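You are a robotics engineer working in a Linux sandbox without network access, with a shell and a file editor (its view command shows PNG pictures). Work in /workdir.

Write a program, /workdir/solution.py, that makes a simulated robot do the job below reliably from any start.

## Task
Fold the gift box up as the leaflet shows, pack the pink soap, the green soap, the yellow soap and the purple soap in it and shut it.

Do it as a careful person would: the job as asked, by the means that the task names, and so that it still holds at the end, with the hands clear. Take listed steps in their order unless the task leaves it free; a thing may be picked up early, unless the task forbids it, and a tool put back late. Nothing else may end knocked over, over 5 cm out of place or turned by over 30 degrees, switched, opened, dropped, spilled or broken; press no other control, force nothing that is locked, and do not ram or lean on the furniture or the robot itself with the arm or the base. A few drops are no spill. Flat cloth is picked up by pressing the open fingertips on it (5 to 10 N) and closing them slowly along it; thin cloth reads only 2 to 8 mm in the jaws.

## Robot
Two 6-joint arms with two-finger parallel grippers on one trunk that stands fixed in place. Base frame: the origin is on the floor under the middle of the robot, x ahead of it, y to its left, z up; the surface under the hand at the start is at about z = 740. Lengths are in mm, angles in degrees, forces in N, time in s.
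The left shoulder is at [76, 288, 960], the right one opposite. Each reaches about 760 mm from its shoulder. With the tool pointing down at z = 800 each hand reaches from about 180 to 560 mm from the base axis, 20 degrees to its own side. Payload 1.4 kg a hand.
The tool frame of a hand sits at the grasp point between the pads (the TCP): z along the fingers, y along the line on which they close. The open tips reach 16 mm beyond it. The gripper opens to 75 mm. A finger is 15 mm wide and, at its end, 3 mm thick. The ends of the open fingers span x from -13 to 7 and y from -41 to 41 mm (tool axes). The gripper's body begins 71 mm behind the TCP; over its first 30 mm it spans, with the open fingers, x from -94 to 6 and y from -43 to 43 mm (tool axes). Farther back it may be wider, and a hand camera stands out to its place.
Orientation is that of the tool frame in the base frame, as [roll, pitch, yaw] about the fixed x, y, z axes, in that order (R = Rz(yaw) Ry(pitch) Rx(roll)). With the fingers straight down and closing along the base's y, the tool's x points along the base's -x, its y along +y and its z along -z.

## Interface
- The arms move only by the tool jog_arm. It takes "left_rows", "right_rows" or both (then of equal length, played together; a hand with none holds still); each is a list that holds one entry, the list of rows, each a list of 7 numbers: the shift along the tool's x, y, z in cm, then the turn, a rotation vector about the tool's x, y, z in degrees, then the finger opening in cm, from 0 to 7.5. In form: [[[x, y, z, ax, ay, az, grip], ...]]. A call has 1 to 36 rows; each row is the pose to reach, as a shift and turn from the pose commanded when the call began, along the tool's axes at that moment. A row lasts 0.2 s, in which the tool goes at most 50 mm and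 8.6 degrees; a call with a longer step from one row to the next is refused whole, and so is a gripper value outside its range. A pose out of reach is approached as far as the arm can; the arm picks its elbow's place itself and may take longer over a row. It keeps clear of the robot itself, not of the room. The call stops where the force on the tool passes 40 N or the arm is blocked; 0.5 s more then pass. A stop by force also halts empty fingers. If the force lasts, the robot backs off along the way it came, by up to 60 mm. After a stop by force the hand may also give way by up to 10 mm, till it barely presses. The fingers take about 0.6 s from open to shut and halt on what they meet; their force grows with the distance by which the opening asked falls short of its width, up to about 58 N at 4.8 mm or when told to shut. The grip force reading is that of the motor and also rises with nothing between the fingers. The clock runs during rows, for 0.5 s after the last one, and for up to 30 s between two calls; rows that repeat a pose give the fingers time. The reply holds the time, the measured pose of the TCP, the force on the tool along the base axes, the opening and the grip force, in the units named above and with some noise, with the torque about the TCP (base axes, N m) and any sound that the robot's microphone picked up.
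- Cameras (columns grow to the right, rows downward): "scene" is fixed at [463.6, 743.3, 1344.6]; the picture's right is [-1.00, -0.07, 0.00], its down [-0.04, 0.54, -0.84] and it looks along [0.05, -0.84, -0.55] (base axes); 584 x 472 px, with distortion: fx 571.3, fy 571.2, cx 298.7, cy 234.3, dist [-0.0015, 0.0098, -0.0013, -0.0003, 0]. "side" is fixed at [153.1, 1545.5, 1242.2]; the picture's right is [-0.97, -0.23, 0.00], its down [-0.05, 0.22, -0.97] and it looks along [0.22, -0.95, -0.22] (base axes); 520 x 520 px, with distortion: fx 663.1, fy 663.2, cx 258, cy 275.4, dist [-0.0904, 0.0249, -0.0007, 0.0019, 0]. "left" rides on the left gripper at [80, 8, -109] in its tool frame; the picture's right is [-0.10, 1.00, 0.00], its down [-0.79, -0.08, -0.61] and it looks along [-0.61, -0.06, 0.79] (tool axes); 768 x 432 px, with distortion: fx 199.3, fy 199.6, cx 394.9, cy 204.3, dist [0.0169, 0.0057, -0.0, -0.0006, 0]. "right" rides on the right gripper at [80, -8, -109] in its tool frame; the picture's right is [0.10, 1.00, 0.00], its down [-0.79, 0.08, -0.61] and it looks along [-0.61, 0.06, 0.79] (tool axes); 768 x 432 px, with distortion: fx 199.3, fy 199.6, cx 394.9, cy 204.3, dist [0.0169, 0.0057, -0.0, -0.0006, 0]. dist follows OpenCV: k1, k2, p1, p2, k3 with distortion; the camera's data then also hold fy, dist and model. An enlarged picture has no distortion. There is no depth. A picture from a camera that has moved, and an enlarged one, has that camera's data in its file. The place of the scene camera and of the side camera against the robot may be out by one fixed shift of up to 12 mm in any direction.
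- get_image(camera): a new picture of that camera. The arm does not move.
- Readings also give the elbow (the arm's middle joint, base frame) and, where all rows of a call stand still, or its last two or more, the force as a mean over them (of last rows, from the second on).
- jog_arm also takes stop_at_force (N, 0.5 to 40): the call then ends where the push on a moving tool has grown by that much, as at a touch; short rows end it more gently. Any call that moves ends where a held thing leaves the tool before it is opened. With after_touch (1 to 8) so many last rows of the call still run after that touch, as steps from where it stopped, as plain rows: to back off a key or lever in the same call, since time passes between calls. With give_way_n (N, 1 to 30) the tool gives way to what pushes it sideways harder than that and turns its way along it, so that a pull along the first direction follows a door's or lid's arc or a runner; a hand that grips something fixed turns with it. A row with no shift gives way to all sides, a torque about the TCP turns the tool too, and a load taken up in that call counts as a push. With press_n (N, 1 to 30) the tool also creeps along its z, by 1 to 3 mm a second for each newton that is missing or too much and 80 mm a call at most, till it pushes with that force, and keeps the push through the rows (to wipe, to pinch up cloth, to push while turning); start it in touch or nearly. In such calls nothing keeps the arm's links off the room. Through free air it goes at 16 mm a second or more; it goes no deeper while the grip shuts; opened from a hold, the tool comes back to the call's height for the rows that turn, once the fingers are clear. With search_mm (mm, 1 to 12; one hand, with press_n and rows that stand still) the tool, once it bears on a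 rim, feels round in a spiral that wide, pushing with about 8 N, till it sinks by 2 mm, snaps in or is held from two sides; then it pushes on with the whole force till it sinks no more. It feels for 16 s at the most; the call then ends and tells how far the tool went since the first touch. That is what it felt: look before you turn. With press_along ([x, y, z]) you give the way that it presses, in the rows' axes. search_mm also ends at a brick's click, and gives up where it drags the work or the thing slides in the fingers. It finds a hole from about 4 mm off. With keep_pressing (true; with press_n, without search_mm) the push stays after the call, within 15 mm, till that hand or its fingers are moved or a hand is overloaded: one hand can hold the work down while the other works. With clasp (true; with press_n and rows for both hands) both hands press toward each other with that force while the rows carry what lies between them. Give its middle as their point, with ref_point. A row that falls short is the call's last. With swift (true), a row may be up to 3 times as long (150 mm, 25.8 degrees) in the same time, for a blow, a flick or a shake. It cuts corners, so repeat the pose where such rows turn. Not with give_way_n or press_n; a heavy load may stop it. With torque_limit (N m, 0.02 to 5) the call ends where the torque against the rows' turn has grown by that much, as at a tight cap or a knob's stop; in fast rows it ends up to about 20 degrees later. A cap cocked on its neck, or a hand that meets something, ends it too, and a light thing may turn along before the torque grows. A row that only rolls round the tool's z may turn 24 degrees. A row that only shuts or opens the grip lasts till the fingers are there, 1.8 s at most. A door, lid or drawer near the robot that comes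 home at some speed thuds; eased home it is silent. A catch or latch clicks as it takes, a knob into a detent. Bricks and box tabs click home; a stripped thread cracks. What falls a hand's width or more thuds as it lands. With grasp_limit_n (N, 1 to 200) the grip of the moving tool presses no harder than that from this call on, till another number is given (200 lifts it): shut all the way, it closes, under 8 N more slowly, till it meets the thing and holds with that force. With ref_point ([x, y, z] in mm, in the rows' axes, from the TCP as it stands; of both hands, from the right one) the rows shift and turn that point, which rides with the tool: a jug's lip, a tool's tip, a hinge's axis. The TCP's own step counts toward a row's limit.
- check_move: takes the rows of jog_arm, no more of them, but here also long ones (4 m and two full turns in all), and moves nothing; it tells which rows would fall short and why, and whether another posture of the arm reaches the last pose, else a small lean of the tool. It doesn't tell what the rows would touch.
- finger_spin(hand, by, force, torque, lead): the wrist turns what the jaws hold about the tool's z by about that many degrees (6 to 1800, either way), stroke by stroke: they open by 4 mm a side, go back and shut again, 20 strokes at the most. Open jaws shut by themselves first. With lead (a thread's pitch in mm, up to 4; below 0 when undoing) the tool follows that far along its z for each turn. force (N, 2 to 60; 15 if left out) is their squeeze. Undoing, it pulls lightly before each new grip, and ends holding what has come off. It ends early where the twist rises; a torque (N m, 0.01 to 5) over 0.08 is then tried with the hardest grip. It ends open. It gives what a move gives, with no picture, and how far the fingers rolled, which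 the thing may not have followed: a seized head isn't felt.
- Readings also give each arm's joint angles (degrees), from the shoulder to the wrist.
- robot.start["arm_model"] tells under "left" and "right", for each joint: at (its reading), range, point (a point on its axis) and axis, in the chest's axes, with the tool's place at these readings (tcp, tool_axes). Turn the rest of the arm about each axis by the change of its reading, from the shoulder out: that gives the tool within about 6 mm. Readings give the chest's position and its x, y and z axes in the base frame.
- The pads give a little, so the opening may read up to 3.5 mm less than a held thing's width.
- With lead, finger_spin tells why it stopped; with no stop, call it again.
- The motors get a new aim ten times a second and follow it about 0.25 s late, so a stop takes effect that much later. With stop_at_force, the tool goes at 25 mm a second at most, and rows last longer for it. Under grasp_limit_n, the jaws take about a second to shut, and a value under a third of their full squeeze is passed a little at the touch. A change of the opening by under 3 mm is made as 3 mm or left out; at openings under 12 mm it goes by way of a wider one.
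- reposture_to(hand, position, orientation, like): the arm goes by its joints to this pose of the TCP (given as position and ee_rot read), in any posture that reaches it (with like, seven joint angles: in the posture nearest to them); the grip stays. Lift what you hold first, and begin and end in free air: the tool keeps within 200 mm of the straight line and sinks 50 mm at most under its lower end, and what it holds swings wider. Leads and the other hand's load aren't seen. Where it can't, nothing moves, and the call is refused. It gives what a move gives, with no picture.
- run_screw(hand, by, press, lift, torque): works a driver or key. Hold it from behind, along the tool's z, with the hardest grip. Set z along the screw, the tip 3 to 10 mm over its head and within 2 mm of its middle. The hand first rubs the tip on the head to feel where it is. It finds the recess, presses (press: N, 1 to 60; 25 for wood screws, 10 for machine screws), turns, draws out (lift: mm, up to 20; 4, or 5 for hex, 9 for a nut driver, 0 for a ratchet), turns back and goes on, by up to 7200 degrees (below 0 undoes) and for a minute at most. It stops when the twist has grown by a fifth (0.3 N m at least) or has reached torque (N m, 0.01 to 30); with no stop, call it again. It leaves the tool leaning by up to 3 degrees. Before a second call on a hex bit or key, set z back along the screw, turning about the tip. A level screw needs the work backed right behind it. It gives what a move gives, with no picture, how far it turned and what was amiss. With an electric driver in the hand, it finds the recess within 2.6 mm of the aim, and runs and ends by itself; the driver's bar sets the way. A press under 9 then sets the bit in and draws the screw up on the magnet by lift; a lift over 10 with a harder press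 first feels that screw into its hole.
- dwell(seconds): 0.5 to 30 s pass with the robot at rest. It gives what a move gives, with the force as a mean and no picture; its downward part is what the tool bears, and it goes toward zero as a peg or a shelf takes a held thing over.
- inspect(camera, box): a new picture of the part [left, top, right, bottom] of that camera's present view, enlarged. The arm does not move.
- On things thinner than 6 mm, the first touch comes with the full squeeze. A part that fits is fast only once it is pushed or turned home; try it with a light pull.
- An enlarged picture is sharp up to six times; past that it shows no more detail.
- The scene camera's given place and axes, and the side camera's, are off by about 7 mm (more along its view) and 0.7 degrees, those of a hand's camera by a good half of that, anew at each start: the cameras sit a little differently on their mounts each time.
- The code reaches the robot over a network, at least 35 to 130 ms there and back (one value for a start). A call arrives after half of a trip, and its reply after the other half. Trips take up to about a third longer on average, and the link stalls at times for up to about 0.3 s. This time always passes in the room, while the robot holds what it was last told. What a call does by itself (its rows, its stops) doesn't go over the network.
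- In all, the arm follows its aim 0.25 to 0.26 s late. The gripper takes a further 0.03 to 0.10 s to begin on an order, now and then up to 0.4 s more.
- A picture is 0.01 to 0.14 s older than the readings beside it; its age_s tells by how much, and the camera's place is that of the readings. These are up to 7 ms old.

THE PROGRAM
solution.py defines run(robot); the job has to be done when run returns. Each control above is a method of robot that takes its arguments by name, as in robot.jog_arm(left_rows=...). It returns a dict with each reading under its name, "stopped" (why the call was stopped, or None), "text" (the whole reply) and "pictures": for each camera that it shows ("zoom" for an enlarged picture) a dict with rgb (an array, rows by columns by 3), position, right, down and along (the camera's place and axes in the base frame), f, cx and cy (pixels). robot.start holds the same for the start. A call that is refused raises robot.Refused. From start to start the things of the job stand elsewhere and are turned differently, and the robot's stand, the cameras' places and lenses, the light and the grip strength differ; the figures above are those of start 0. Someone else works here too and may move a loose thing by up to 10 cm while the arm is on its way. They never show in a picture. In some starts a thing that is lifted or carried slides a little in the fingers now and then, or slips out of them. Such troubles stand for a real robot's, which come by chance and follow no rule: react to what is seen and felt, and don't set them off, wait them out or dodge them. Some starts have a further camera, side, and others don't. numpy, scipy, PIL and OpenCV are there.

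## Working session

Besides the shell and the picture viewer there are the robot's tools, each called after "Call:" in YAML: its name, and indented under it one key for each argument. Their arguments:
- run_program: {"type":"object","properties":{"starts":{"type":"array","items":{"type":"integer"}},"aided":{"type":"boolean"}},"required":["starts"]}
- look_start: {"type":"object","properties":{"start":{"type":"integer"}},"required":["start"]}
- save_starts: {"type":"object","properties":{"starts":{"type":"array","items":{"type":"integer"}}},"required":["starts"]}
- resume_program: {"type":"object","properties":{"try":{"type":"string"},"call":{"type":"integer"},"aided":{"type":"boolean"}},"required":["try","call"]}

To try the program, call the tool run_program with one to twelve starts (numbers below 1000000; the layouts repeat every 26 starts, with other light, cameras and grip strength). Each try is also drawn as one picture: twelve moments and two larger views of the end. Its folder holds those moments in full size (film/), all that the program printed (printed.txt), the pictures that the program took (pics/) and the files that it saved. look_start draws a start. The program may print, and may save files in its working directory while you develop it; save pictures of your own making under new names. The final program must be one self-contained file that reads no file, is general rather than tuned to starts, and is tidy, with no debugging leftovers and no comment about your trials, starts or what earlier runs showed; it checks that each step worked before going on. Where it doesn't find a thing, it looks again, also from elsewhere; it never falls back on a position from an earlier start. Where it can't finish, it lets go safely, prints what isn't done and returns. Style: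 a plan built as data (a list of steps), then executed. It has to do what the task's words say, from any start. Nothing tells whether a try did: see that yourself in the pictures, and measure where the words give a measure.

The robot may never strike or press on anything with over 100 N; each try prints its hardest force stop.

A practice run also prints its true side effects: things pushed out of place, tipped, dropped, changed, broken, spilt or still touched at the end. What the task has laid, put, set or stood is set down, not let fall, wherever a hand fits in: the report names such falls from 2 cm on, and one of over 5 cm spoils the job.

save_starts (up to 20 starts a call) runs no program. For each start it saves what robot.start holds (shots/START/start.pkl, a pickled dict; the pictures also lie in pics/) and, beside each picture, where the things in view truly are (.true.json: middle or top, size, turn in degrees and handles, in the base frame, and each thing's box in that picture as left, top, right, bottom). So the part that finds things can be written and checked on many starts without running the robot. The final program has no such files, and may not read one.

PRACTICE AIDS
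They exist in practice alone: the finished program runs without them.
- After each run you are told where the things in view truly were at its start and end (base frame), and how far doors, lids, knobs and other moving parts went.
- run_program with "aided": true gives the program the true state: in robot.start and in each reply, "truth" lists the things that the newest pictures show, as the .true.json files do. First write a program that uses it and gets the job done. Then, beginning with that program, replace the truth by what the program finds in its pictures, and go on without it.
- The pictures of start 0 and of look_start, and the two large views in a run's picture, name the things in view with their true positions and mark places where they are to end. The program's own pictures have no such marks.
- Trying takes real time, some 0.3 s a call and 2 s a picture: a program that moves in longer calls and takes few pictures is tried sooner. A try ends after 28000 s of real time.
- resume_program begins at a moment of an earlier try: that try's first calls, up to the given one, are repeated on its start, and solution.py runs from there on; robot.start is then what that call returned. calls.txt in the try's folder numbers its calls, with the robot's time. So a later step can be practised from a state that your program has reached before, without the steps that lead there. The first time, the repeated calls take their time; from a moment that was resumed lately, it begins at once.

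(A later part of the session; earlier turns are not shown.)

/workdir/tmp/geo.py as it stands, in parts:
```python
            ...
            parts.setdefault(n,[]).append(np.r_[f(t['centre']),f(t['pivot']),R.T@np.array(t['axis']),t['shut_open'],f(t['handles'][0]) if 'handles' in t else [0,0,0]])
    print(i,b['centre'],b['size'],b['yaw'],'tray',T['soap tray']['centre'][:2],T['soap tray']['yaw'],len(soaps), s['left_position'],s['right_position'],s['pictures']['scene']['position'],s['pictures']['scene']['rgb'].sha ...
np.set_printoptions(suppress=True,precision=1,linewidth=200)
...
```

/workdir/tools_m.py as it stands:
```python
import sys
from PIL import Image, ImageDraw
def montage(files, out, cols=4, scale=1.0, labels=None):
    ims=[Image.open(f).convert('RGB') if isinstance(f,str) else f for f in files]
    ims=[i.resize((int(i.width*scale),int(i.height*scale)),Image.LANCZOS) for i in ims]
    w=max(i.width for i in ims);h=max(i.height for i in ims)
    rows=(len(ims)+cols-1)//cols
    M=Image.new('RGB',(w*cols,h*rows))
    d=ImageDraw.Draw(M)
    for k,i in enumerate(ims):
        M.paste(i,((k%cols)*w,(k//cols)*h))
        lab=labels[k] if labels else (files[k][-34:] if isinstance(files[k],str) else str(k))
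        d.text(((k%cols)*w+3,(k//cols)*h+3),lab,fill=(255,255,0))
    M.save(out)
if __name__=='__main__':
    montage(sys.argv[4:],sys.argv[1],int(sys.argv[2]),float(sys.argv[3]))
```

View /workdir/tmp/b.png

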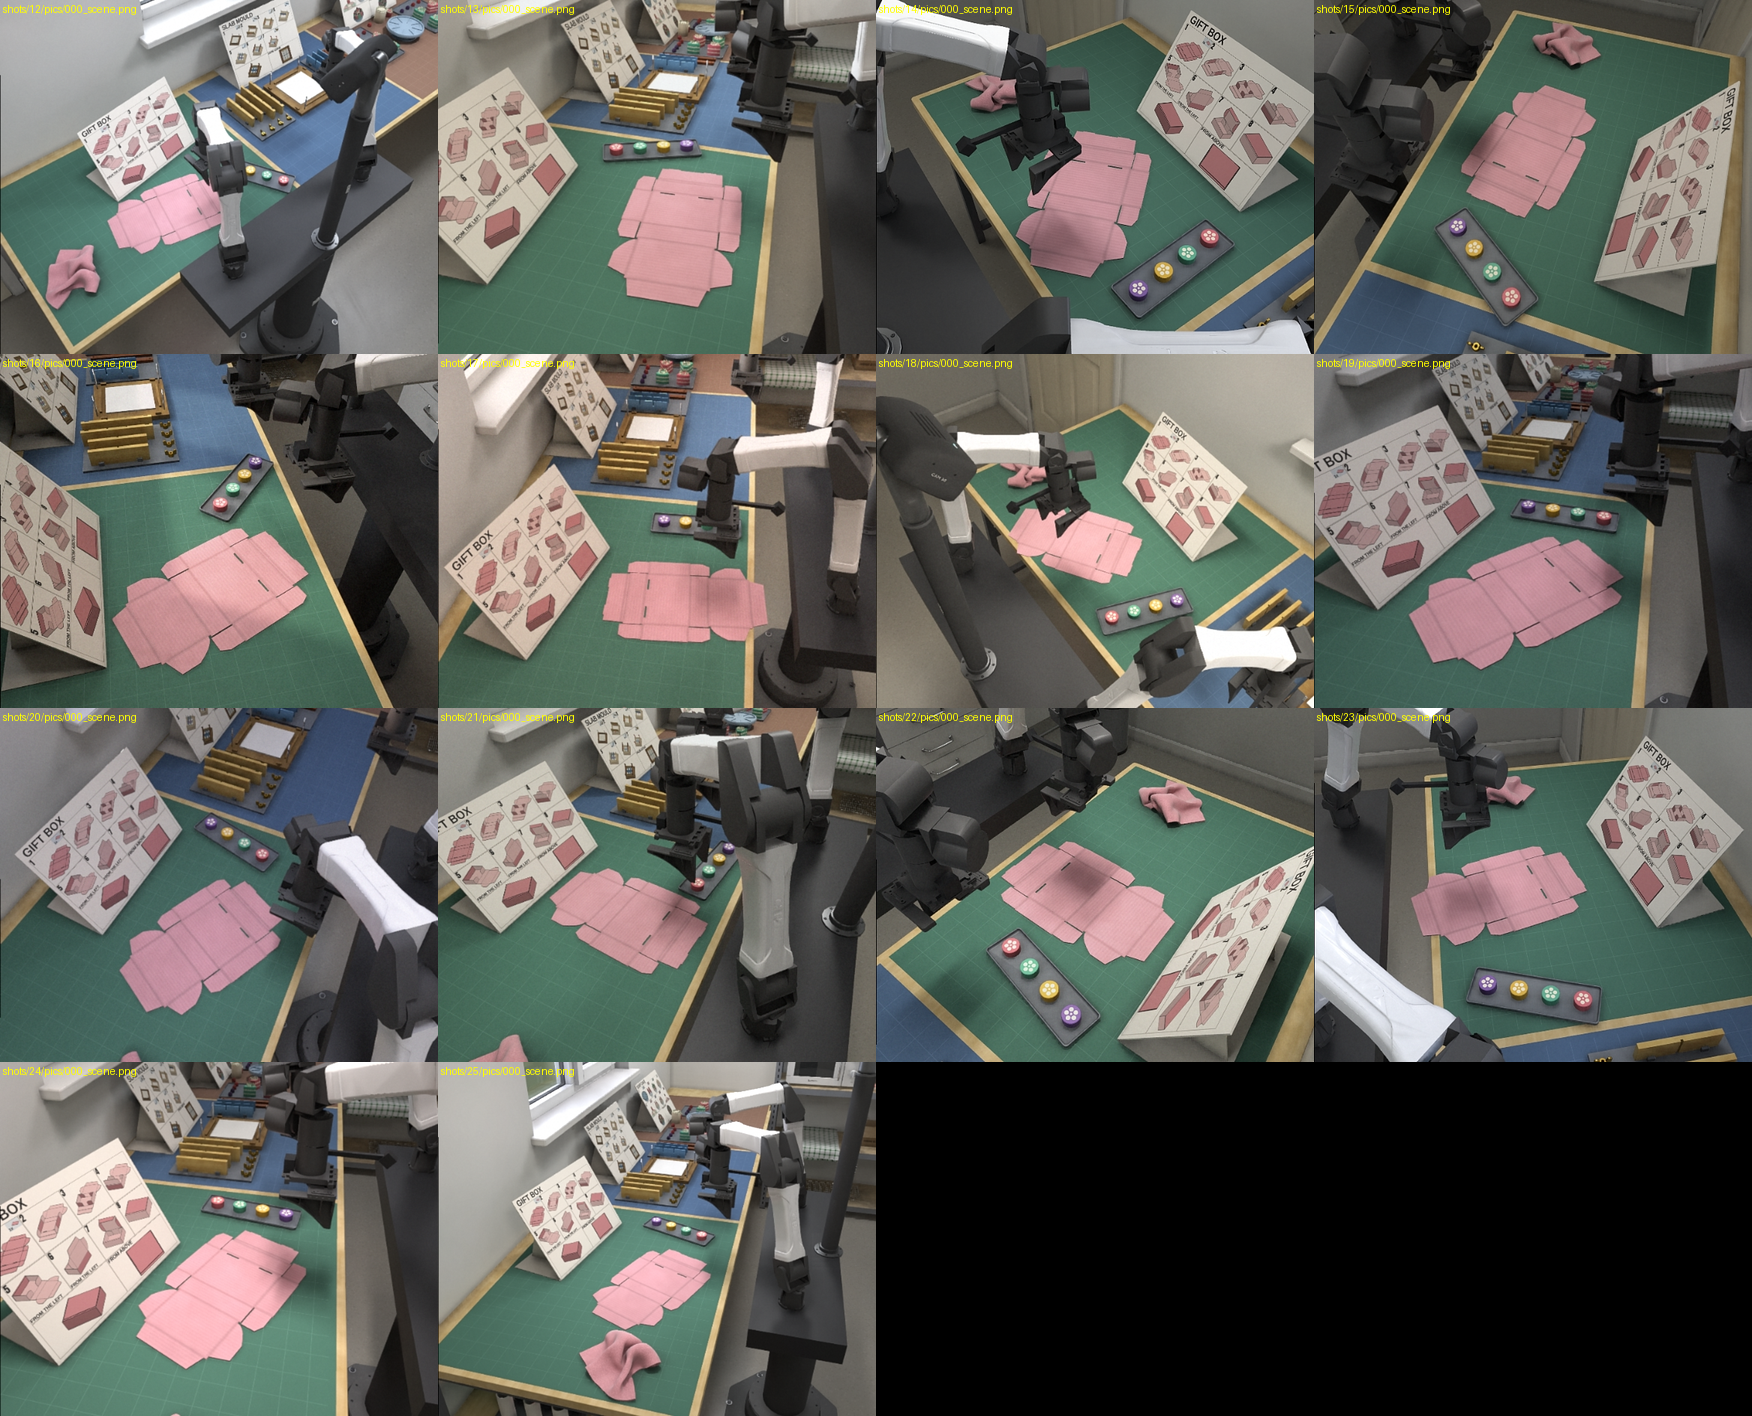

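```bash
cd /workdir; sed -i "s/'tray',T\['soap tray'\]\['centre'\]\[:2\],T\['soap tray'\]\['yaw'\],len(soaps)/'soaps',[q[:2] for q in soaps]/; s/s\['pictures'\]\['scene'\]\['rgb'\].shape\[:2\],s\['pictures'\]\['left'\]\['rgb'\].shape\[:2\],//; s/ s\['left_position'\],s\['right_position'\],//; s/b\['size'\],//" tmp/geo.py; python3 tmp/geo.py
```

```text
0 [457.0, 23.0, 741.0] 77.0 soaps [[645.0, -198.0], [578.0, -188.0], [510.0, -178.0], [443.0, -168.0]] [ 463.6  743.3 1344.6] 199.3 True []
1 [432.0, 251.0, 741.0] 0.0 soaps [[350.0, -82.0], [414.0, -60.0], [479.0, -39.0], [543.0, -18.0]] [  49.6 -383.2 1675.6] 199.3 True ['wing nut']
2 [391.0, 85.0, 741.0] -64.0 soaps [[281.0, -158.0], [348.0, -146.0], [415.0, -134.0], [482.0, -123.0]] [ 730.2  461.1 1542. ] 199.3 True []
3 [444.0, 163.0, 741.0] 23.0 soaps [[256.0, -160.0], [324.0, -159.0], [392.0, -157.0], [460.0, -156.0]] [ 261.9  906.5 1795.9] 199.3 True []
4 [421.0, 198.0, 741.0] 48.0 soaps [[261.0, -227.0], [298.0, -170.0], [336.0, -113.0], [373.0, -56.0]] [ 336.8  672.6 1547.7] 199.3 True []
5 [440.0, 179.0, 741.0] -9.0 soaps [[283.0, -105.0], [347.0, -129.0], [410.0, -153.0], [474.0, -177.0]] [ 783.2  397.2 1606.8] 199.3 True []
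6 [402.0, 166.0, 741.0] 21.0 soaps [[367.0, -309.0], [378.0, -241.0], [388.0, -174.0], [398.0, -107.0]] [   8.6  747.4 1367.8] 199.3 True ['wing nut']
7 [490.0, 179.0, 741.0] -90.0 soaps [[404.0, -28.0], [376.0, -90.0], [348.0, -152.0], [320.0, -214.0]] [ 200.9 1052.  1613.6] 199.3 True ['wing nut']
8 [437.0, 77.0, 741.0] -89.0 soaps [[447.0, -210.0], [379.0, -207.0], [311.0, -203.0], [243.0, -200.0]] [  28.9  986.4 1502.1] 199.3 True ['wing nut']
9 [417.0, 64.0, 741.0] 5.0 soaps [[589.0, -236.0], [522.0, -224.0], [456.0, -212.0], [389.0, -200.0]] [ 646.   534.1 1529.7] 199.3 True ['wing nut']
10 [470.0, 127.0, 741.0] 79.0 soaps [[395.0, -256.0], [463.0, -257.0], [531.0, -258.0], [599.0, -258.0]] [  63.1 1226.8 1794.1] 199.3 True []
11 [577.0, 180.0, 741.0] 41.0 soaps [[505.0, -68.0], [511.0, -136.0], [517.0, -204.0], [523.0, -272.0]] [ 236.6 -682.5 1562.8] 199.3 True []
12 [432.0, 240.0, 741.0] -13.0 soaps [[272.0, -136.0], [332.0, -104.0], [392.0, -71.0], [452.0, -39.0]] [-492.8  797.4 2170.2] 199.3 True ['wing nut']
13 [454.0, 32.0, 741.0] 5.0 soaps [[698.0, -162.0], [636.0, -189.0], [573.0, -215.0], [510.0, -242.0]] [ 321.2  726.6 1326.9] 199.3 True ['wing nut']
14 [505.0, 203.0, 741.0] 132.0 soaps [[617.0, -94.0], [549.0, -98.0], [482.0, -103.0], [414.0, -107.0]] [  96.2 -456.6 1612.5] 199.3 True []
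15 [499.0, 68.0, 741.0] -8.0 soaps [[593.0, -292.0], [536.0, -255.0], [480.0, -217.0], [423.0, -180.0]] [ 706.  -483.1 1531.7] 199.3 True []
16 [532.0, 185.0, 741.0] -67.0 soaps [[509.0, -57.0], [464.0, -108.0], [418.0, -158.0], [373.0, -209.0]] [ 664.7  709.1 1515.7] 199.3 True ['wing nut']
17 [481.0, 248.0, 741.0] 95.0 soaps [[329.0, -58.0], [397.0, -55.0], [465.0, -53.0], [533.0, -50.0]] [ 371.  1059.7 1739.2] 199.3 True []
18 [452.0, 226.0, 741.0] 32.0 soaps [[338.0, -49.0], [402.0, -72.0], [466.0, -96.0], [530.0, -119.0]] [-123.5 -581.5 1977.9] 199.3 True ['wing nut']
19 [477.0, 80.0, 741.0] -42.0 soaps [[379.0, -188.0], [447.0, -189.0], [515.0, -190.0], [583.0, -191.0]] [ 313.2  693.4 1317.6] 199.3 True []
20 [494.0, 29.0, 741.0] -27.0 soaps [[478.0, -255.0], [544.0, -272.0], [610.0, -288.0], [676.0, -305.0]] [ 300.1  429.9 1648.8] 199.3 True []
21 [415.0, 97.0, 741.0] -96.0 soaps [[320.0, -82.0], [310.0, -149.0], [301.0, -217.0], [291.0, -284.0]] [ 100.9  616.8 1435. ] 199.3 True ['wing nut']
22 [401.0, 130.0, 741.0] -90.0 soaps [[421.0, -88.0], [488.0, -101.0], [554.0, -113.0], [621.0, -126.0]] [ 849.9 -339.  1469.7] 199.3 True []
23 [475.0, 98.0, 741.0] 102.0 soaps [[557.0, -265.0], [494.0, -240.0], [430.0, -216.0], [367.0, -192.0]] [ 348.5 -765.3 1634.2] 199.3 True []
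24 [502.0, 113.0, 741.0] -23.0 soaps [[613.0, -170.0], [546.0, -161.0], [478.0, -153.0], [411.0, -144.0]] [ 368.   792.  1400.3] 199.3 True ['wing nut']
25 [475.0, 129.0, 741.0] -21.0 soaps [[391.0, -152.0], [456.0, -173.0], [520.0, -195.0], [585.0, -216.0]] [ 145.5 1384.6 1687.5] 199.3 True ['wing nut']
gift box lid               10 [  0.1 166.2   0.    0.1 109.6   0.    1.   -0.    0.   90.    0.    0.    0.    0. ] 1.00791472612001
gift box back wall         23 [ 0.  85.8  0.   0.1 61.5  0.   1.  -0.   0.  90.   0.   0.   0.   0. ] 0.648780777441188
gift box right lid wing    6 [ 99.5 168.8   0.   81.9 166.    0.   -0.   -1.    0.   90.    0.  114.  180.3   0. ] 1.2676538441204033
gift box lid flap          6 [  0.1 242.    0.    0.  222.6   0.    1.   -0.    0.   90.    0.    0.2 254.3   0. ] 1.5390052698521293
gift box right back ear    6 [110.2  84.7   0.  111.3  57.8   0.    1.   -0.    0.   90.    0.  106.3 105.3   0. ] 0.9742645180928454
gift box left lid wing     15 [ -99.4  169.     0.   -81.8  166.4    0.     0.     1.     0.    90.     0.  -113.9  180.3    0. ] 1.1312396924141315
gift box left back ear     22 [-110.3   85.3    0.  -111.2   58.2    0.     1.    -0.     0.    90.     0.  -100.8  105.6    0. ] 0.6546283935320436
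gift box right side        15 [110.8  -0.3   0.   86.4  -0.3   0.   -0.   -1.    0.   90.    0.    0.    0.    0. ] 0.5627967170230127
gift box left side         26 [-110.6   -0.     0.   -86.5   -0.1    0.     0.     1.     0.    90.     0.     0.     0.     0. ] 0.5970293091607448
gift box left front ear    22 [-110.5  -87.5    0.  -111.3  -58.2    0.    -1.     0.     0.    90.     0.  -100.8 -110.2    0. ] 0.6571670271253234
gift box front wall        23 [  0.  -85.9   0.    0.1 -61.7   0.   -1.    0.    0.   90.    0.    0.    0.    0. ] 0.4909282390317547
gift box wall top          20 [  -0.1 -113.2    0.    -0.  -109.7    0.    -1.     0.     0.    90.     0.     0.     0.     0. ] 0.5223756228374633
gift box inner wall        17 [  -0.1 -140.2    0.     0.  -116.5    0.    -1.     0.     0.    90.     0.     0.1 -155.8    0. ] 0.6405889902356618
gift box right front ear   11 [ 110.5  -87.7    0.   111.4  -58.6    0.    -1.     0.     0.    90.     0.   106.1 -110.6    0. ] 0.47363371747942007
```

```bash
cd /workdir; cat > solution.py <<'E'
import numpy as np, pickle
def proj(p,P):
    d=np.asarray(P,float)-p['position']
    z=d@p['along']
    return np.stack([p['cx']+p['f']*(d@p['right'])/z,p['cy']+p['f']*(d@p['down'])/z],-1)
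def run(robot):
    p=robot.start['pictures']['scene']
    b=[t for t in robot.start['truth'] if t['name']=='gift box'][0]
    print(robot.start['truth'])
    y=np.radians(b['yaw']);R=np.array([[np.cos(y),-np.sin(y),0],[np.sin(y),np.cos(y),0],[0,0,1]])
    out=[]
    for (x0,y0,x1,y1) in [(-150,-180,150,280),(-150,-180,20,-20),(-20,-180,150,-20),(-150,-40,20,130),(-20,-40,150,130),(-150,100,20,280),(-20,100,150,280)]:
        C=np.array([[x0,y0,0],[x1,y0,0],[x0,y1,0],[x1,y1,0]])@R.T+b['centre']
        u=proj(p,C)
        box=[max(0,int(u[:,0].min())),max(0,int(u[:,1].min())),min(583,int(u[:,0].max())),min(471,int(u[:,1].max()))]
        r=robot.inspect(camera='scene',box=box)
        out.append(r['pictures']['zoom'])
    pickle.dump((b,out),open('z.pkl','wb'))
    print([m for m in dir(robot) if not m.startswith('_')])
E
```

```text
(no output)
```

Call:
run_program:
  starts: [22]
  aided: true

```text
start 22: the program ran to its end; ended at 1 s after 7 calls; force stops 0; side effects: none; picture: runs/004_start22/film.png
truly, at the start (base frame, mm): gift box middle [401.0, 130.0, 741.0], turned -90.0 degrees; soap middle [421.0, -88.0, 754.0], turned 79.0 degrees; gift box inside top [403.0, 130.0, 743.0], turned -90.0 degrees; soap middle [488.0, -101.0, 754.0], turned 119.0 degrees; soap middle [554.0, -113.0, 754.0], turned 159.0 degrees; soap middle [621.0, -126.0, 754.0], turned -161.0 degrees; gift box front wall middle [316.0, 130.0, 741.0], turned to -0.0 degrees (shut 90.0, open 0.0); gift box left front ear middle [314.0, 241.0, 741.0], turned to -0.0 degrees (shut 90.0, open 0.0); gift box left side middle [402.0, 241.0, 741.0], turned to -0.0 degrees (shut 90.0, open 0.0); gift box wall top middle [288.0, 130.0, 741.0], turned to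 -0.0 degrees (shut 90.0, open 0.0); gift box inner wall middle [261.0, 130.0, 741.0], turned to -0.0 degrees (shut 90.0, open 0.0); gift box back wall middle [487.0, 130.0, 741.0], turned to -0.0 degrees (shut 90.0, open 0.0); gift box left back ear middle [487.0, 240.0, 741.0], turned to 0.0 degrees (shut 90.0, open 0.0); gift box right front ear middle [314.0, 20.0, 741.0], turned to -0.0 degrees (shut 90.0, open 0.0); gift box right side middle [401.0, 19.0, 741.0], turned to -0.0 degrees (shut 90.0, open 0.0); soap tray middle [521.0, -107.0, 745.0], turned -101.0 degrees
truly, at the end (base frame, mm): gift box middle [401.0, 130.0, 741.0], turned -90.0 degrees; soap middle [421.0, -88.0, 754.0], turned 79.0 degrees; gift box inside top [403.0, 130.0, 743.0], turned -90.0 degrees; soap middle [488.0, -101.0, 754.0], turned 119.0 degrees; soap middle [554.0, -113.0, 754.0], turned 159.0 degrees; soap middle [621.0, -126.0, 754.0], turned -161.0 degrees; gift box front wall middle [316.0, 130.0, 741.0], turned to -0.0 degrees (shut 90.0, open 0.0); gift box left front ear middle [314.0, 241.0, 741.0], turned to -0.0 degrees (shut 90.0, open 0.0); gift box left side middle [402.0, 241.0, 741.0], turned to -0.0 degrees (shut 90.0, open 0.0); gift box wall top middle [288.0, 130.0, 741.0], turned to -0.0 degrees (shut 90.0, open 0.0); gift box inner wall middle [261.0, 130.0, 741.0], turned to -0.0 degrees (shut 90.0, open 0.0); gift box back wall middle [487.0, 130.0, 741.0], turned to -0.0 degrees (shut 90.0, open 0.0); gift box left back ear middle [487.0, 240.0, 741.0], turned to 0.0 degrees (shut 90.0, open 0.0); gift box right front ear middle [314.0, 20.0, 741.0], turned to -0.0 degrees (shut 90.0, open 0.0); gift box right side middle [401.0, 19.0, 741.0], turned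 to -0.0 degrees (shut 90.0, open 0.0); soap tray middle [521.0, -107.0, 745.0], turned -101.0 degrees
truly, parts that move: gift box front wall turns from 90 (shut) to 0 (open) degrees: -0 at the start, -0 to -0 on the way, -0 at the end; gift box left front ear turns from 90 (shut) to 0 (open) degrees: -0 at the start, -0 to -0 on the way, -0 at the end; gift box left side turns from 90 (shut) to 0 (open) degrees: -0 at the start, -0 to -0 on the way, -0 at the end; gift box wall top turns from 90 (shut) to 0 (open) degrees: -0 at the start, -0 to -0 on the way, -0 at the end; gift box inner wall turns from 90 (shut) to 0 (open) degrees: -0 at the start, -0 to -0 on the way, -0 at the end; gift box back wall turns from 90 (shut) to 0 (open) degrees: -0 at the start, -0 to -0 on the way, -0 at the end; gift box left back ear turns from 90 (shut) to 0 (open) degrees: 0 at the start, 0 to 0 on the way, 0 at the end; gift box right front ear turns from 90 (shut) to 0 (open) degrees: -0 at the start, -0 to -0 on the way, -0 at the end
.0, 20.0], 'yaw': 79.0, 'tilt': 0, 'foot_top_z': [744.0, 764.0]}, {'name': 'gift box inside', 'top': [403.0, 130.0, 743.0], 'size': [146.0, 86.0], 'yaw': -90.0}, {'name': 'soap', 'centre': [488.0, -101.0, 754.0], 'size': [38.0, 38.0, 20.0], 'yaw': 119.0, 'tilt': 0, 'foot_top_z': [744.0, 764.0]}, {'name': 'soap', 'centre': [554.0, -113.0, 754.0], 'size': [38.0, 38.0, 20.0], 'yaw': 159.0, 'tilt': 0, 'foot_top_z': [744.0, 764.0]}, {'name': 'soap', 'centre': [621.0, -126.0, 754.0], 'size': [38.0, 38.0, 20.0], 'yaw': -161.0, 'tilt': 0, 'foot_top_z': [744.0, 764.0]}, {'name': 'gift box front wall', 'centre': [316.0, 130.0, 741.0], 'moves': 'turns', 'axis': [0.0, 1.0, 0.0], 'pivot': [340.0, 130.0, 741.0], 'now': -0.0, 'shut_open': [90.0, 0.0]}, {'name':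 'gift box left front ear', 'centre': [314.0, 241.0, 741.0], 'handles': [[291.0, 231.0, 741.0]], 'moves': 'turns', 'axis': [0.0, 1.0, 0.0], 'pivot': [343.0, 241.0, 741.0], 'now': -0.0, 'shut_open': [90.0, 0.0]}, {'name': 'gift box left side', 'centre': [402.0, 241.0, 741.0], 'moves': 'turns', 'axis': [1.0, 0.0, 0.0], 'pivot': [401.0, 217.0, 741.0], 'now': -0.0, 'shut_open': [90.0, 0.0]}, {'name': 'gift box wall top', 'centre': [288.0, 130.0, 741.0], 'moves': 'turns', 'axis': [0.0, 1.0, 0.0], 'pivot': [292.0, 130.0, 741.0], 'now': -0.0, 'shut_open': [90.0, 0.0]}, {'name': 'gift box inner wall', 'centre': [261.0, 130.0, 741.0], 'handles': [[246.0, 130.0, 741.0]], 'moves': 'turns', 'axis': [0.0, 1.0, 0.0], 'pivot': [285.0, 130.0, 741.0], 'now': -0.0, 'shut_open': [90.0, 0.0]}, {'name': 'gift box back wall', 'centre': [487.0, 130.0, 741.0], 'moves': 'turns', 'axis': [0.0, -1.0, 0.0], 'pivot': [463.0, 130.0, 741.0], 'now': -0.0, 'shut_open': [90.0, 0.0]}, {'name': 'gift box left back ear', 'centre': [487.0, 240.0, 741.0], 'handles': [[507.0, 231.0, 741.0]], 'moves': 'turns', 'axis': [0.0, -1.0, 0.0], 'pivot': [460.0, 241.0, 741.0], 'now': 0.0, 'shut_open': [90.0, 0.0]}, {'name': 'gift box right front ear', 'centre': [314.0, 20.0, 741.0], 'handles': [[291.0, 24.0, 741.0]], 'moves': 'turns', 'axis': [0.0, 1.0, 0.0], 'pivot': [343.0, 19.0, 741.0], 'now': -0.0, 'shut_open': [90.0, 0.0]}, {'name': 'gift box right side', 'centre': [401.0, 19.0, 741.0], 'moves': 'turns', 'axis': [-1.0, 0.0, 0.0], 'pivot': [401.0, 44.0, 741.0], 'now': -0.0, 'shut_open': [90.0, 0.0]}, {'name': 'soap tray', 'centre': [521.0, -107.0, 745.0], 'size': [90.0, 280.0, 11.0], 'yaw': -101.0, 'tilt': 0, 'foot_top_z': [740.0, 751.0]}]
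['Refused', 'start']
```

```bash
cd /workdir; cat > tmp/ortho.py <<'E'
import numpy as np,pickle,cv2
b,out=pickle.load(open('runs/004_start22/z.pkl','rb'))
def proj(p,P):
    d=np.asarray(P,float)-p['position']
    z=d@p['along']
    return np.stack([p['cx']+p['f']*(d@p['right'])/z,p['cy']+p['f']*(d@p['down'])/z],-1)
y=np.radians(b['yaw']);R=np.array([[np.cos(y),-np.sin(y),0],[np.sin(y),np.cos(y),0],[0,0,1]])
S=3.5
X,Y=np.meshgrid(np.arange(-160,160,1/S),np.arange(290,-190,-1/S))
P=np.stack([X,Y,np.full_like(X,1.5)],-1)@R.T+b['centre']
img=np.zeros(X.shape+(3,),np.uint8)
for p in out:
    u=proj(p,P).astype(np.float32)
    h,w=p['rgb'].shape[:2]
    m=(u[...,0]>1)&(u[...,0]<w-2)&(u[...,1]>1)&(u[...,1]<h-2)
    t=cv2.remap(p['rgb'],u[...,0],u[...,1],cv2.INTER_CUBIC)
    img[m]=t[m]
cv2.imwrite('tmp/ortho_raw.png',img[...,::-1])
for x in range(-160,161,20):
    cv2.line(img,(int((x+160)*S),0),(int((x+160)*S),10),(255,255,0));cv2.putText(img,str(x),(int((x+160)*S)-10,22),0,0.4,(255,255,0))
for yy in range(-180,290,20):
    cv2.line(img,(0,int((290-yy)*S)),(10,int((290-yy)*S)),(255,255,0));cv2.putText(img,str(yy),(12,int((290-yy)*S)+4),0,0.4,(255,255,0))
cv2.imwrite('tmp/a.png',img[...,::-1])
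E
python3 tmp/ortho.py
```

```text
(no output)
```

View /workdir/tmp/a.png

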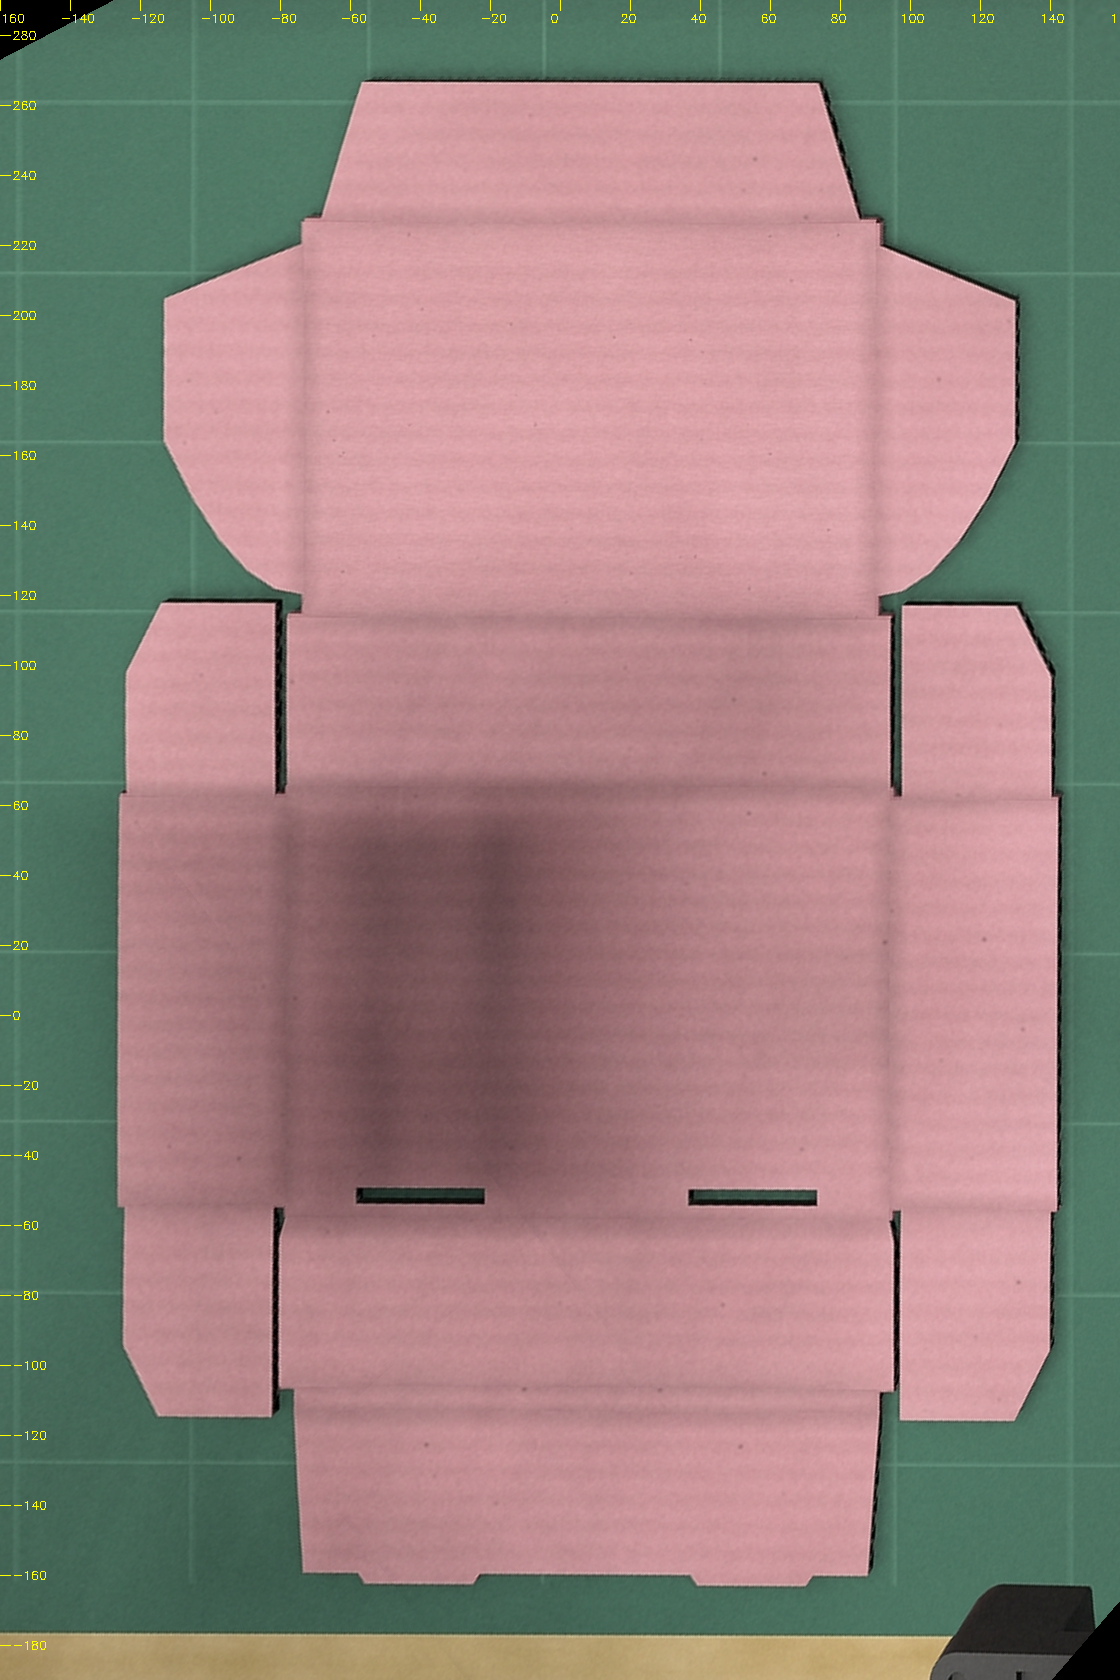

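```bash
cd /workdir; python3 -c "import mujoco" 2>&1; pip list 2>/dev/null | head -40; which gcc g++ cc; mkdir -p dev; cat > dev/lib0.py <<'E'
import numpy as np, pickle, time
from scipy.spatial.transform import Rotation as Rot
np.set_printoptions(suppress=True,precision=1,linewidth=200)
def unit(v):
    v=np.asarray(v,float); return v/np.linalg.norm(v)
def rv(v): return Rot.from_rotvec(np.asarray(v,float),degrees=True).as_matrix()
def logr(R): return Rot.from_matrix(R).as_rotvec(degrees=True)
def rpy(a): return Rot.from_euler('xyz',a,degrees=True).as_matrix()
def frame(z,x):
    z=unit(z);x=np.asarray(x,float);x=unit(x-z*(x@z));return np.stack([x,np.cross(z,x),z],1)
def proj(p,P):
    d=np.asarray(P,float)-p['position']
    z=d@p['along']
    return np.stack([p['cx']+p['f']*(d@p['right'])/z,p['cy']+p['f']*(d@p['down'])/z],-1)
class Rb:
    def __init__(s,robot):
        s.r=robot;s.last=robot.start
        s.cmd={h:s.pose(h) for h in('left','right')}
        s.grip={h:s.last[h+'_finger_gap'] for h in('left','right')}
        s.grip={h:min(75,g) for h,g in s.grip.items()}
    def pose(s,h): return np.array(s.last[h+'_position'],float),rpy(s.last[h+'_ee_rot'])
    def rows(s,h,way,n_min=1,step=40,turn=7):
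        p0,R0=s.cmd[h];p,R=p0,R0;out=[]
        for (q,Q,g) in way:
            w=logr(R.T@Q)
            n=max(n_min,int(np.ceil(max(np.linalg.norm(q-p)/step,np.linalg.norm(w)/turn))))
            for k in range(1,n+1):
                out.append((p+(q-p)*k/n,R@rv(w*k/n),g))
            p,R=q,Q
        return out
    def play(s,paths,**kw):
        n=max(len(v) for v in paths.values())
        paths={h:v+[v[-1]]*(n-len(v)) for h,v in paths.items()}
        for i in range(0,n,36):
            args={}
            for h,v in paths.items():
                p0,R0=s.cmd[h]
                args[h+'_rows']=[[[*map(float,R0.T@(p-p0)/10),*map(float,logr(R0.T@R)),g/10] for p,R,g in v[i:i+36]]]
            s.last=s.r.jog_arm(**args,**kw)
            for h,v in paths.items():
                p,R,g=v[i:i+36][-1];s.cmd[h]=(p,R);s.grip[h]=g
            if s.last['stopped']:
                print('STOP',s.last['stopped'])
                for h in paths: s.cmd[h]=s.pose(h)
                break
        return s.last
    def go(s,h,p=None,R=None,g=None,step=40,turn=7,n=1,**kw):
        p=s.cmd[h][0] if p is None else np.array(p,float)
        R=s.cmd[h][1] if R is None else R
        g=s.grip[h] if g is None else g
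        return s.play({h:s.rows(h,[(p,R,g)],n,step,turn)},**kw)
    def show(s,h,tag=''):
        p,R=s.pose(h);c,C=s.cmd[h]
        print(tag,h[0],'cmd',c,'err',p-c,logr(R@C.T),'F',np.array(s.last[h+'_ft_force']),'gap',s.last[h+'_finger_gap'])
    def zoom(s,P,r,cam='scene'):
        p=s.r.start['pictures'].get(cam) if not hasattr(s,'cam_'+cam) else getattr(s,'cam_'+cam)
        if p is None:
            p=s.r.get_image(camera=cam)['pictures'][cam];setattr(s,'cam_'+cam,p)
        u=proj(p,P);k=p['f']*r/np.linalg.norm(np.array(P)-p['position'])
        H,W=p['rgb'].shape[:2]
        box=[int(max(0,u[0]-k*1.2)),int(max(0,u[1]-k)),int(min(W-1,u[0]+k*1.2)),int(min(H-1,u[1]+k))]
        out=s.r.inspect(camera=cam,box=box);s.truth=out.get('truth')
        return out['pictures']['zoom']
E
cat > dev/e1.py <<'E'
def run(robot):
    b=Rb(robot)
    cam=robot.start['pictures']['scene']
    D=frame([0,0,-1],[-1,0,0])
    t=time.time()
    r=b.go('left',[420,100,860],D)
    print(r['text'],list(r),list(r['pictures']),time.time()-t)
    b.show('left')
    P=np.array([420,100,860.])
    v=unit(P-cam['position'])
    out=[]
    # tool y along the view, then tool x along the view
    z=unit(np.cross(np.cross(v,[0,0,-1]),v))
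    print(v,z)
    h='right'
    b.go('left',[330,330,950],D)
    P=np.array([430,-20,860.])
    v=unit(P-cam['position']);z=unit(np.cross(np.cross(v,[0,0,-1]),v))
    for g,x in [(75,np.cross(v,z)),(0,np.cross(v,z)),(0,v),(75,v),(40,v)]:
        R=frame(z,x)
        if g==75 and len(out)==0: print(robot.check_move(right_rows=[[[*map(float,b.cmd[h][1].T@(P-b.cmd[h][0])/10),*map(float,logr(b.cmd[h][1].T@R)),7.5]]])['text'])
        r=b.go(h,P,R,g);r=b.go(h,n=3);b.show(h);print(r['right_joint angles'])
        out.append((b.pose(h),b.zoom(P-z*70,130),b.zoom(P-z*25,60),robot.get_image(camera=h)['pictures'][h]))
    pickle.dump(out,open('z.pkl','wb'))
E
cat dev/lib0.py dev/e1.py > solution.py
```

```text
which: no gcc in (/usr/local/sbin:/usr/local/bin:/usr/sbin:/usr/bin:/sbin:/bin)
which: no g++ in (/usr/local/sbin:/usr/local/bin:/usr/sbin:/usr/bin:/sbin:/bin)
which: no cc in (/usr/local/sbin:/usr/local/bin:/usr/sbin:/usr/bin:/sbin:/bin)
```

Call:
run_program:
  starts: [22]

```text
start 22: the program ran to its end; ended at 23 s after 28 calls; force stops 0; side effects: none; picture: runs/005_start22/film.png
truly, at the start (base frame, mm): gift box middle [401.0, 130.0, 741.0], turned -90.0 degrees; soap middle [421.0, -88.0, 754.0], turned 79.0 degrees; gift box inside top [403.0, 130.0, 743.0], turned -90.0 degrees; soap middle [488.0, -101.0, 754.0], turned 119.0 degrees; soap middle [554.0, -113.0, 754.0], turned 159.0 degrees; soap middle [621.0, -126.0, 754.0], turned -161.0 degrees; gift box front wall middle [316.0, 130.0, 741.0], turned to -0.0 degrees (shut 90.0, open 0.0); gift box left front ear middle [314.0, 241.0, 741.0], turned to -0.0 degrees (shut 90.0, open 0.0); gift box left side middle [402.0, 241.0, 741.0], turned to -0.0 degrees (shut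 90.0, open 0.0); gift box wall top middle [288.0, 130.0, 741.0], turned to -0.0 degrees (shut 90.0, open 0.0); gift box inner wall middle [261.0, 130.0, 741.0], turned to -0.0 degrees (shut 90.0, open 0.0); gift box back wall middle [487.0, 130.0, 741.0], turned to -0.0 degrees (shut 90.0, open 0.0); gift box left back ear middle [487.0, 240.0, 741.0], turned to 0.0 degrees (shut 90.0, open 0.0); gift box right front ear middle [314.0, 20.0, 741.0], turned to -0.0 degrees (shut 90.0, open 0.0); gift box right side middle [401.0, 19.0, 741.0], turned to -0.0 degrees (shut 90.0, open 0.0); soap tray middle [521.0, -107.0, 745.0], turned -101.0 degrees
truly, at the end (base frame, mm): gift box middle [401.0, 130.0, 741.0], turned -90.0 degrees; soap middle [421.0, -88.0, 754.0], turned 79.0 degrees; gift box inside top [403.0, 130.0, 743.0], turned -90.0 degrees; soap middle [488.0, -101.0, 754.0], turned 119.0 degrees; soap middle [554.0, -113.0, 754.0], turned 159.0 degrees; soap middle [621.0, -126.0, 754.0], turned -161.0 degrees; gift box right side middle [401.0, 19.0, 741.0], turned to -0.0 degrees (shut 90.0, open 0.0); gift box right back ear middle [486.0, 19.0, 741.0], turned to 0.0 degrees (shut 90.0, open 0.0); soap tray middle [521.0, -107.0, 745.0], turned -101.0 degrees; gift box right front ear middle [314.0, 20.0, 741.0], turned to -0.0 degrees (shut 90.0, open 0.0); gift box right lid wing middle [570.0, 30.0, 741.0], turned to 0.0 degrees (shut 90.0, open 0.0); gift box back wall middle [487.0, 130.0, 741.0], turned to -0.0 degrees (shut 90.0, open 0.0); gift box front wall middle [316.0, 130.0, 741.0], turned to -0.0 degrees (shut 90.0, open 0.0); gift box left front ear middle [314.0, 241.0, 741.0], turned to -0.0 degrees (shut 90.0, open 0.0); gift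 box lid middle [568.0, 130.0, 741.0], turned to -0.0 degrees (shut 90.0, open 0.0); gift box left side middle [402.0, 241.0, 741.0], turned to -0.0 degrees (shut 90.0, open 0.0)
truly, parts that move: gift box front wall turns from 90 (shut) to 0 (open) degrees: -0 at the start, -0 to -0 on the way, -0 at the end; gift box left front ear turns from 90 (shut) to 0 (open) degrees: -0 at the start, -0 to -0 on the way, -0 at the end; gift box left side turns from 90 (shut) to 0 (open) degrees: -0 at the start, -0 to -0 on the way, -0 at the end; gift box wall top turns from 90 (shut) to 0 (open) degrees: -0 at the start, -0 to -0 on the way, -0 at the end; gift box inner wall turns from 90 (shut) to 0 (open) degrees: -0 at the start, -0 to -0 on the way, -0 at the end; gift box back wall turns from 90 (shut) to 0 (open) degrees: -0 at the start, -0 to -0 on the way, -0 at the end; gift box left back ear turns from 90 (shut) to 0 (open) degrees: 0 at the start, 0 to 0 on the way, 0 at the end; gift box right front ear turns from 90 (shut) to 0 (open) degrees: -0 at the start, -0 to -0 on the way, -0 at the end
clock: 1.4
left_position: [418.4, 101.3, 861.3]
left_ee_rot: [-179.9, 0.1, 179.8]
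left_ft_force: [-5.6, 2.1, -0.1]
left_wrist_torque: [-0.03, -0.03, -0.08]
left_finger_gap: 75.0
left_finger_force: 0.0
left_joint angles: [26.2, 43.4, 0.0, 71.9, 64.6, 90.0, 26.0]
left_elbow: [240.1, 211.0, 1152.0]
right_position: [357.3, -167.9, 951.6]
right_ee_rot: [179.7, -0.1, 179.9]
right_ft_force: [0.4, -0.3, -0.1]
right_wrist_torque: [0.03, 0.0, -0.02]
right_finger_gap: 75.0
right_finger_force: 0.0
right_joint angles: [21.0, 20.9, 0.0, 86.2, 72.9, 89.7, 21.0]
right_elbow: [167.1, -259.0, 1207.1]
left joints allow a turn about the tool's z of: [150.0, -90.0]
chest position: [-0.0, 0.1, 960.1]
chest axes: [[1.0, 0.0, 0.0], [0.0, 1.0, 0.0], [0.0, 0.0, 1.0]] ['stopped', 'text', 'clock', 'left_position', 'left_ee_rot', 'left_ft_force', 'left_wrist_torque', 'left_finger_gap', 'left_finger_force', 'left_joint angles', 'left_elbow', 'right_position', 'right_ee_rot', 'right_ft_force', 'right_wrist_torque', 'right_finger_gap', 'right_finger_force', 'right_joint angles', 'right_elbow', "left joints allow a turn about the tool's z of", 'chest position', 'chest axes', 'pictures'] [] 0.9361357688903809
 l cmd [420. 100. 860.] err [-1.6  1.3  1.3] [-0.1 -0.1 -0.2] F [-5.6  2.1 -0.1] gap 75.0
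[-0.5  0.5 -0.7] [ 0.5 -0.5 -0.7]
every row is in reach
 r cmd [430. -20. 860.] err [-1.2 -1.4  2.6] [ 0.7  0.  -0.4] F [ 0.1 -0.5  0.8] gap 75.0
[52.7, 57.5, 0.0, 58.9, 63.5, 138.7, 0.5]
 r cmd [430. -20. 860.] err [-0.6 -0.8  0.5] [ 0.3  0.1 -0.2] F [0.5 1.2 0. ] gap 0.0
[52.8, 58.0, 0.0, 58.6, 63.4, 138.9, 0.2]
 r cmd [430. -20. 860.] err [-1.  -0.1 -2.7] [-0.3  0.3  0.4] F [1.8 1.6 0. ] gap 0.0
[49.2, 43.7, 0.0, 77.9, 54.4, 139.0, 84.1]
 r cmd [430. -20. 860.] err [-1.2  0.1 -2.1] [-0.2  0.2  0.1] F [-1.8  0.5 -0.8] gap 75.0
[49.3, 43.7, 0.0, 77.8, 54.7, 139.0, 84.5]
 r cmd [430. -20. 860.] err [-0.9  0.3 -2.6] [-0.2  0.2  0.1] F [ 1.9  2.4 -0.7] gap 40.0
[49.3, 43.7, 0.0, 78.0, 54.3, 139.0, 84.4]
```

```bash
cd /workdir; cat > tmp/v.py <<'E'
import pickle,sys
sys.path.insert(0,'.')
from tools_m import montage
from PIL import Image
o=pickle.load(open('runs/005_start22/z.pkl','rb'))
ims=[Image.fromarray(o[k][j]['rgb']) for k,j in [(0,1),(1,1),(1,2),(2,1),(2,2),(4,2)]]
import numpy as np
ims=[Image.fromarray((255*(np.array(i)/255.)**0.6).astype('uint8')) for i in ims]
montage(ims,'tmp/a.png',3)
E
python3 tmp/v.py; cat runs/005_start22/calls.txt | head
```

```text
1 1.4 s jog_arm
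2 3.5 s jog_arm
3 3.7 s check_move
4 6.7 s jog_arm
5 7.9 s jog_arm
6 8.0 s inspect
7 8.2 s inspect
8 8.3 s get_image
9 10.0 s jog_arm
10 11.3 s jog_arm
```

View /workdir/tmp/a.png

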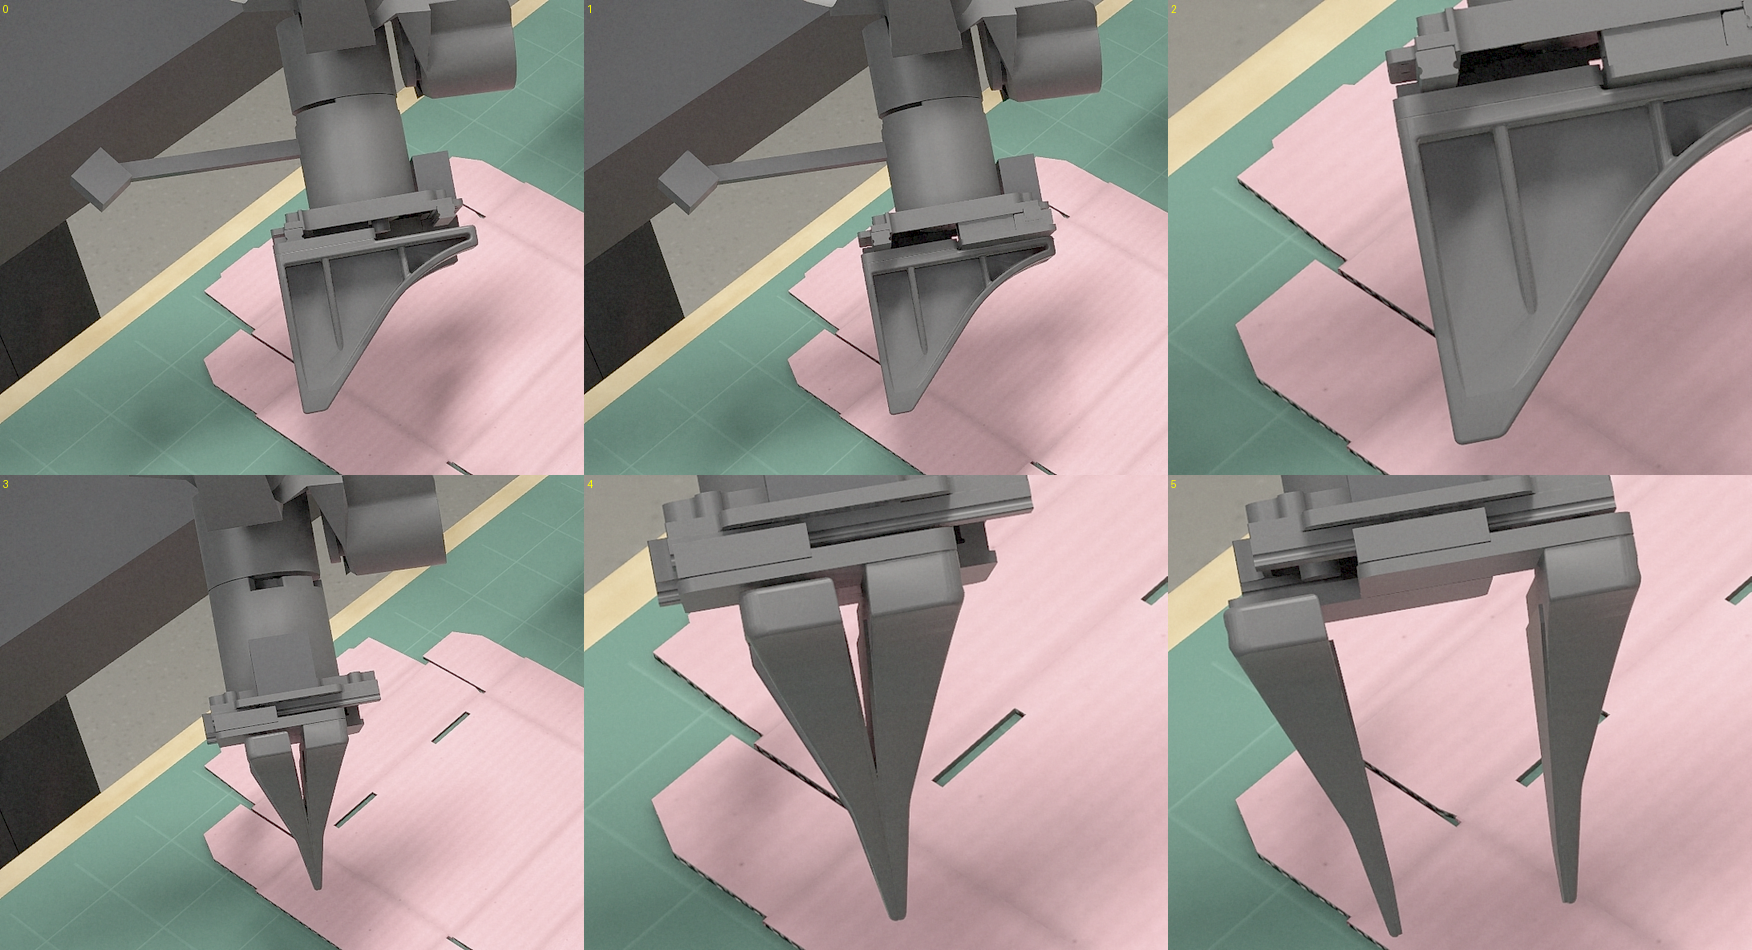

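```bash
cd /workdir; cat >> dev/lib0.py <<'E'
def angles(truth):
    return {t['name'][9:]:t['now'] for t in truth if 'now' in t and abs(t['now'])>0.5}
def boxpose(truth):
    for t in truth:
        if t['name']=='gift box': return t['centre'],t['yaw'],t['tilt']
E
cat > dev/e2.py <<'E'
def run(robot):
    b=Rb(robot)
    print('truth' in b.go('left',n=1))
    L=frame([0,-0.35,-1],[0,1,0])
    L=frame([0,-0.35,-1],[-1,0,0])
    b.go('left',[400,170,800],L,0)
    for z in range(772,744,-4):
        b.go('left',[400,170,z],n=2);b.show('left')
    Rr=frame([0,0.36,-1],[-1,0,0])
    b.go('right',[400,-25,800],Rr,0)
    for z in range(768,744,-4):
        b.go('right',[400,-25,z],n=2);b.show('right')
    b.zoom([400,20,750],70)
    print(b.last.get('truth'))
E
cat dev/lib0.py dev/e2.py > solution.py
```

```text
(no output)
```

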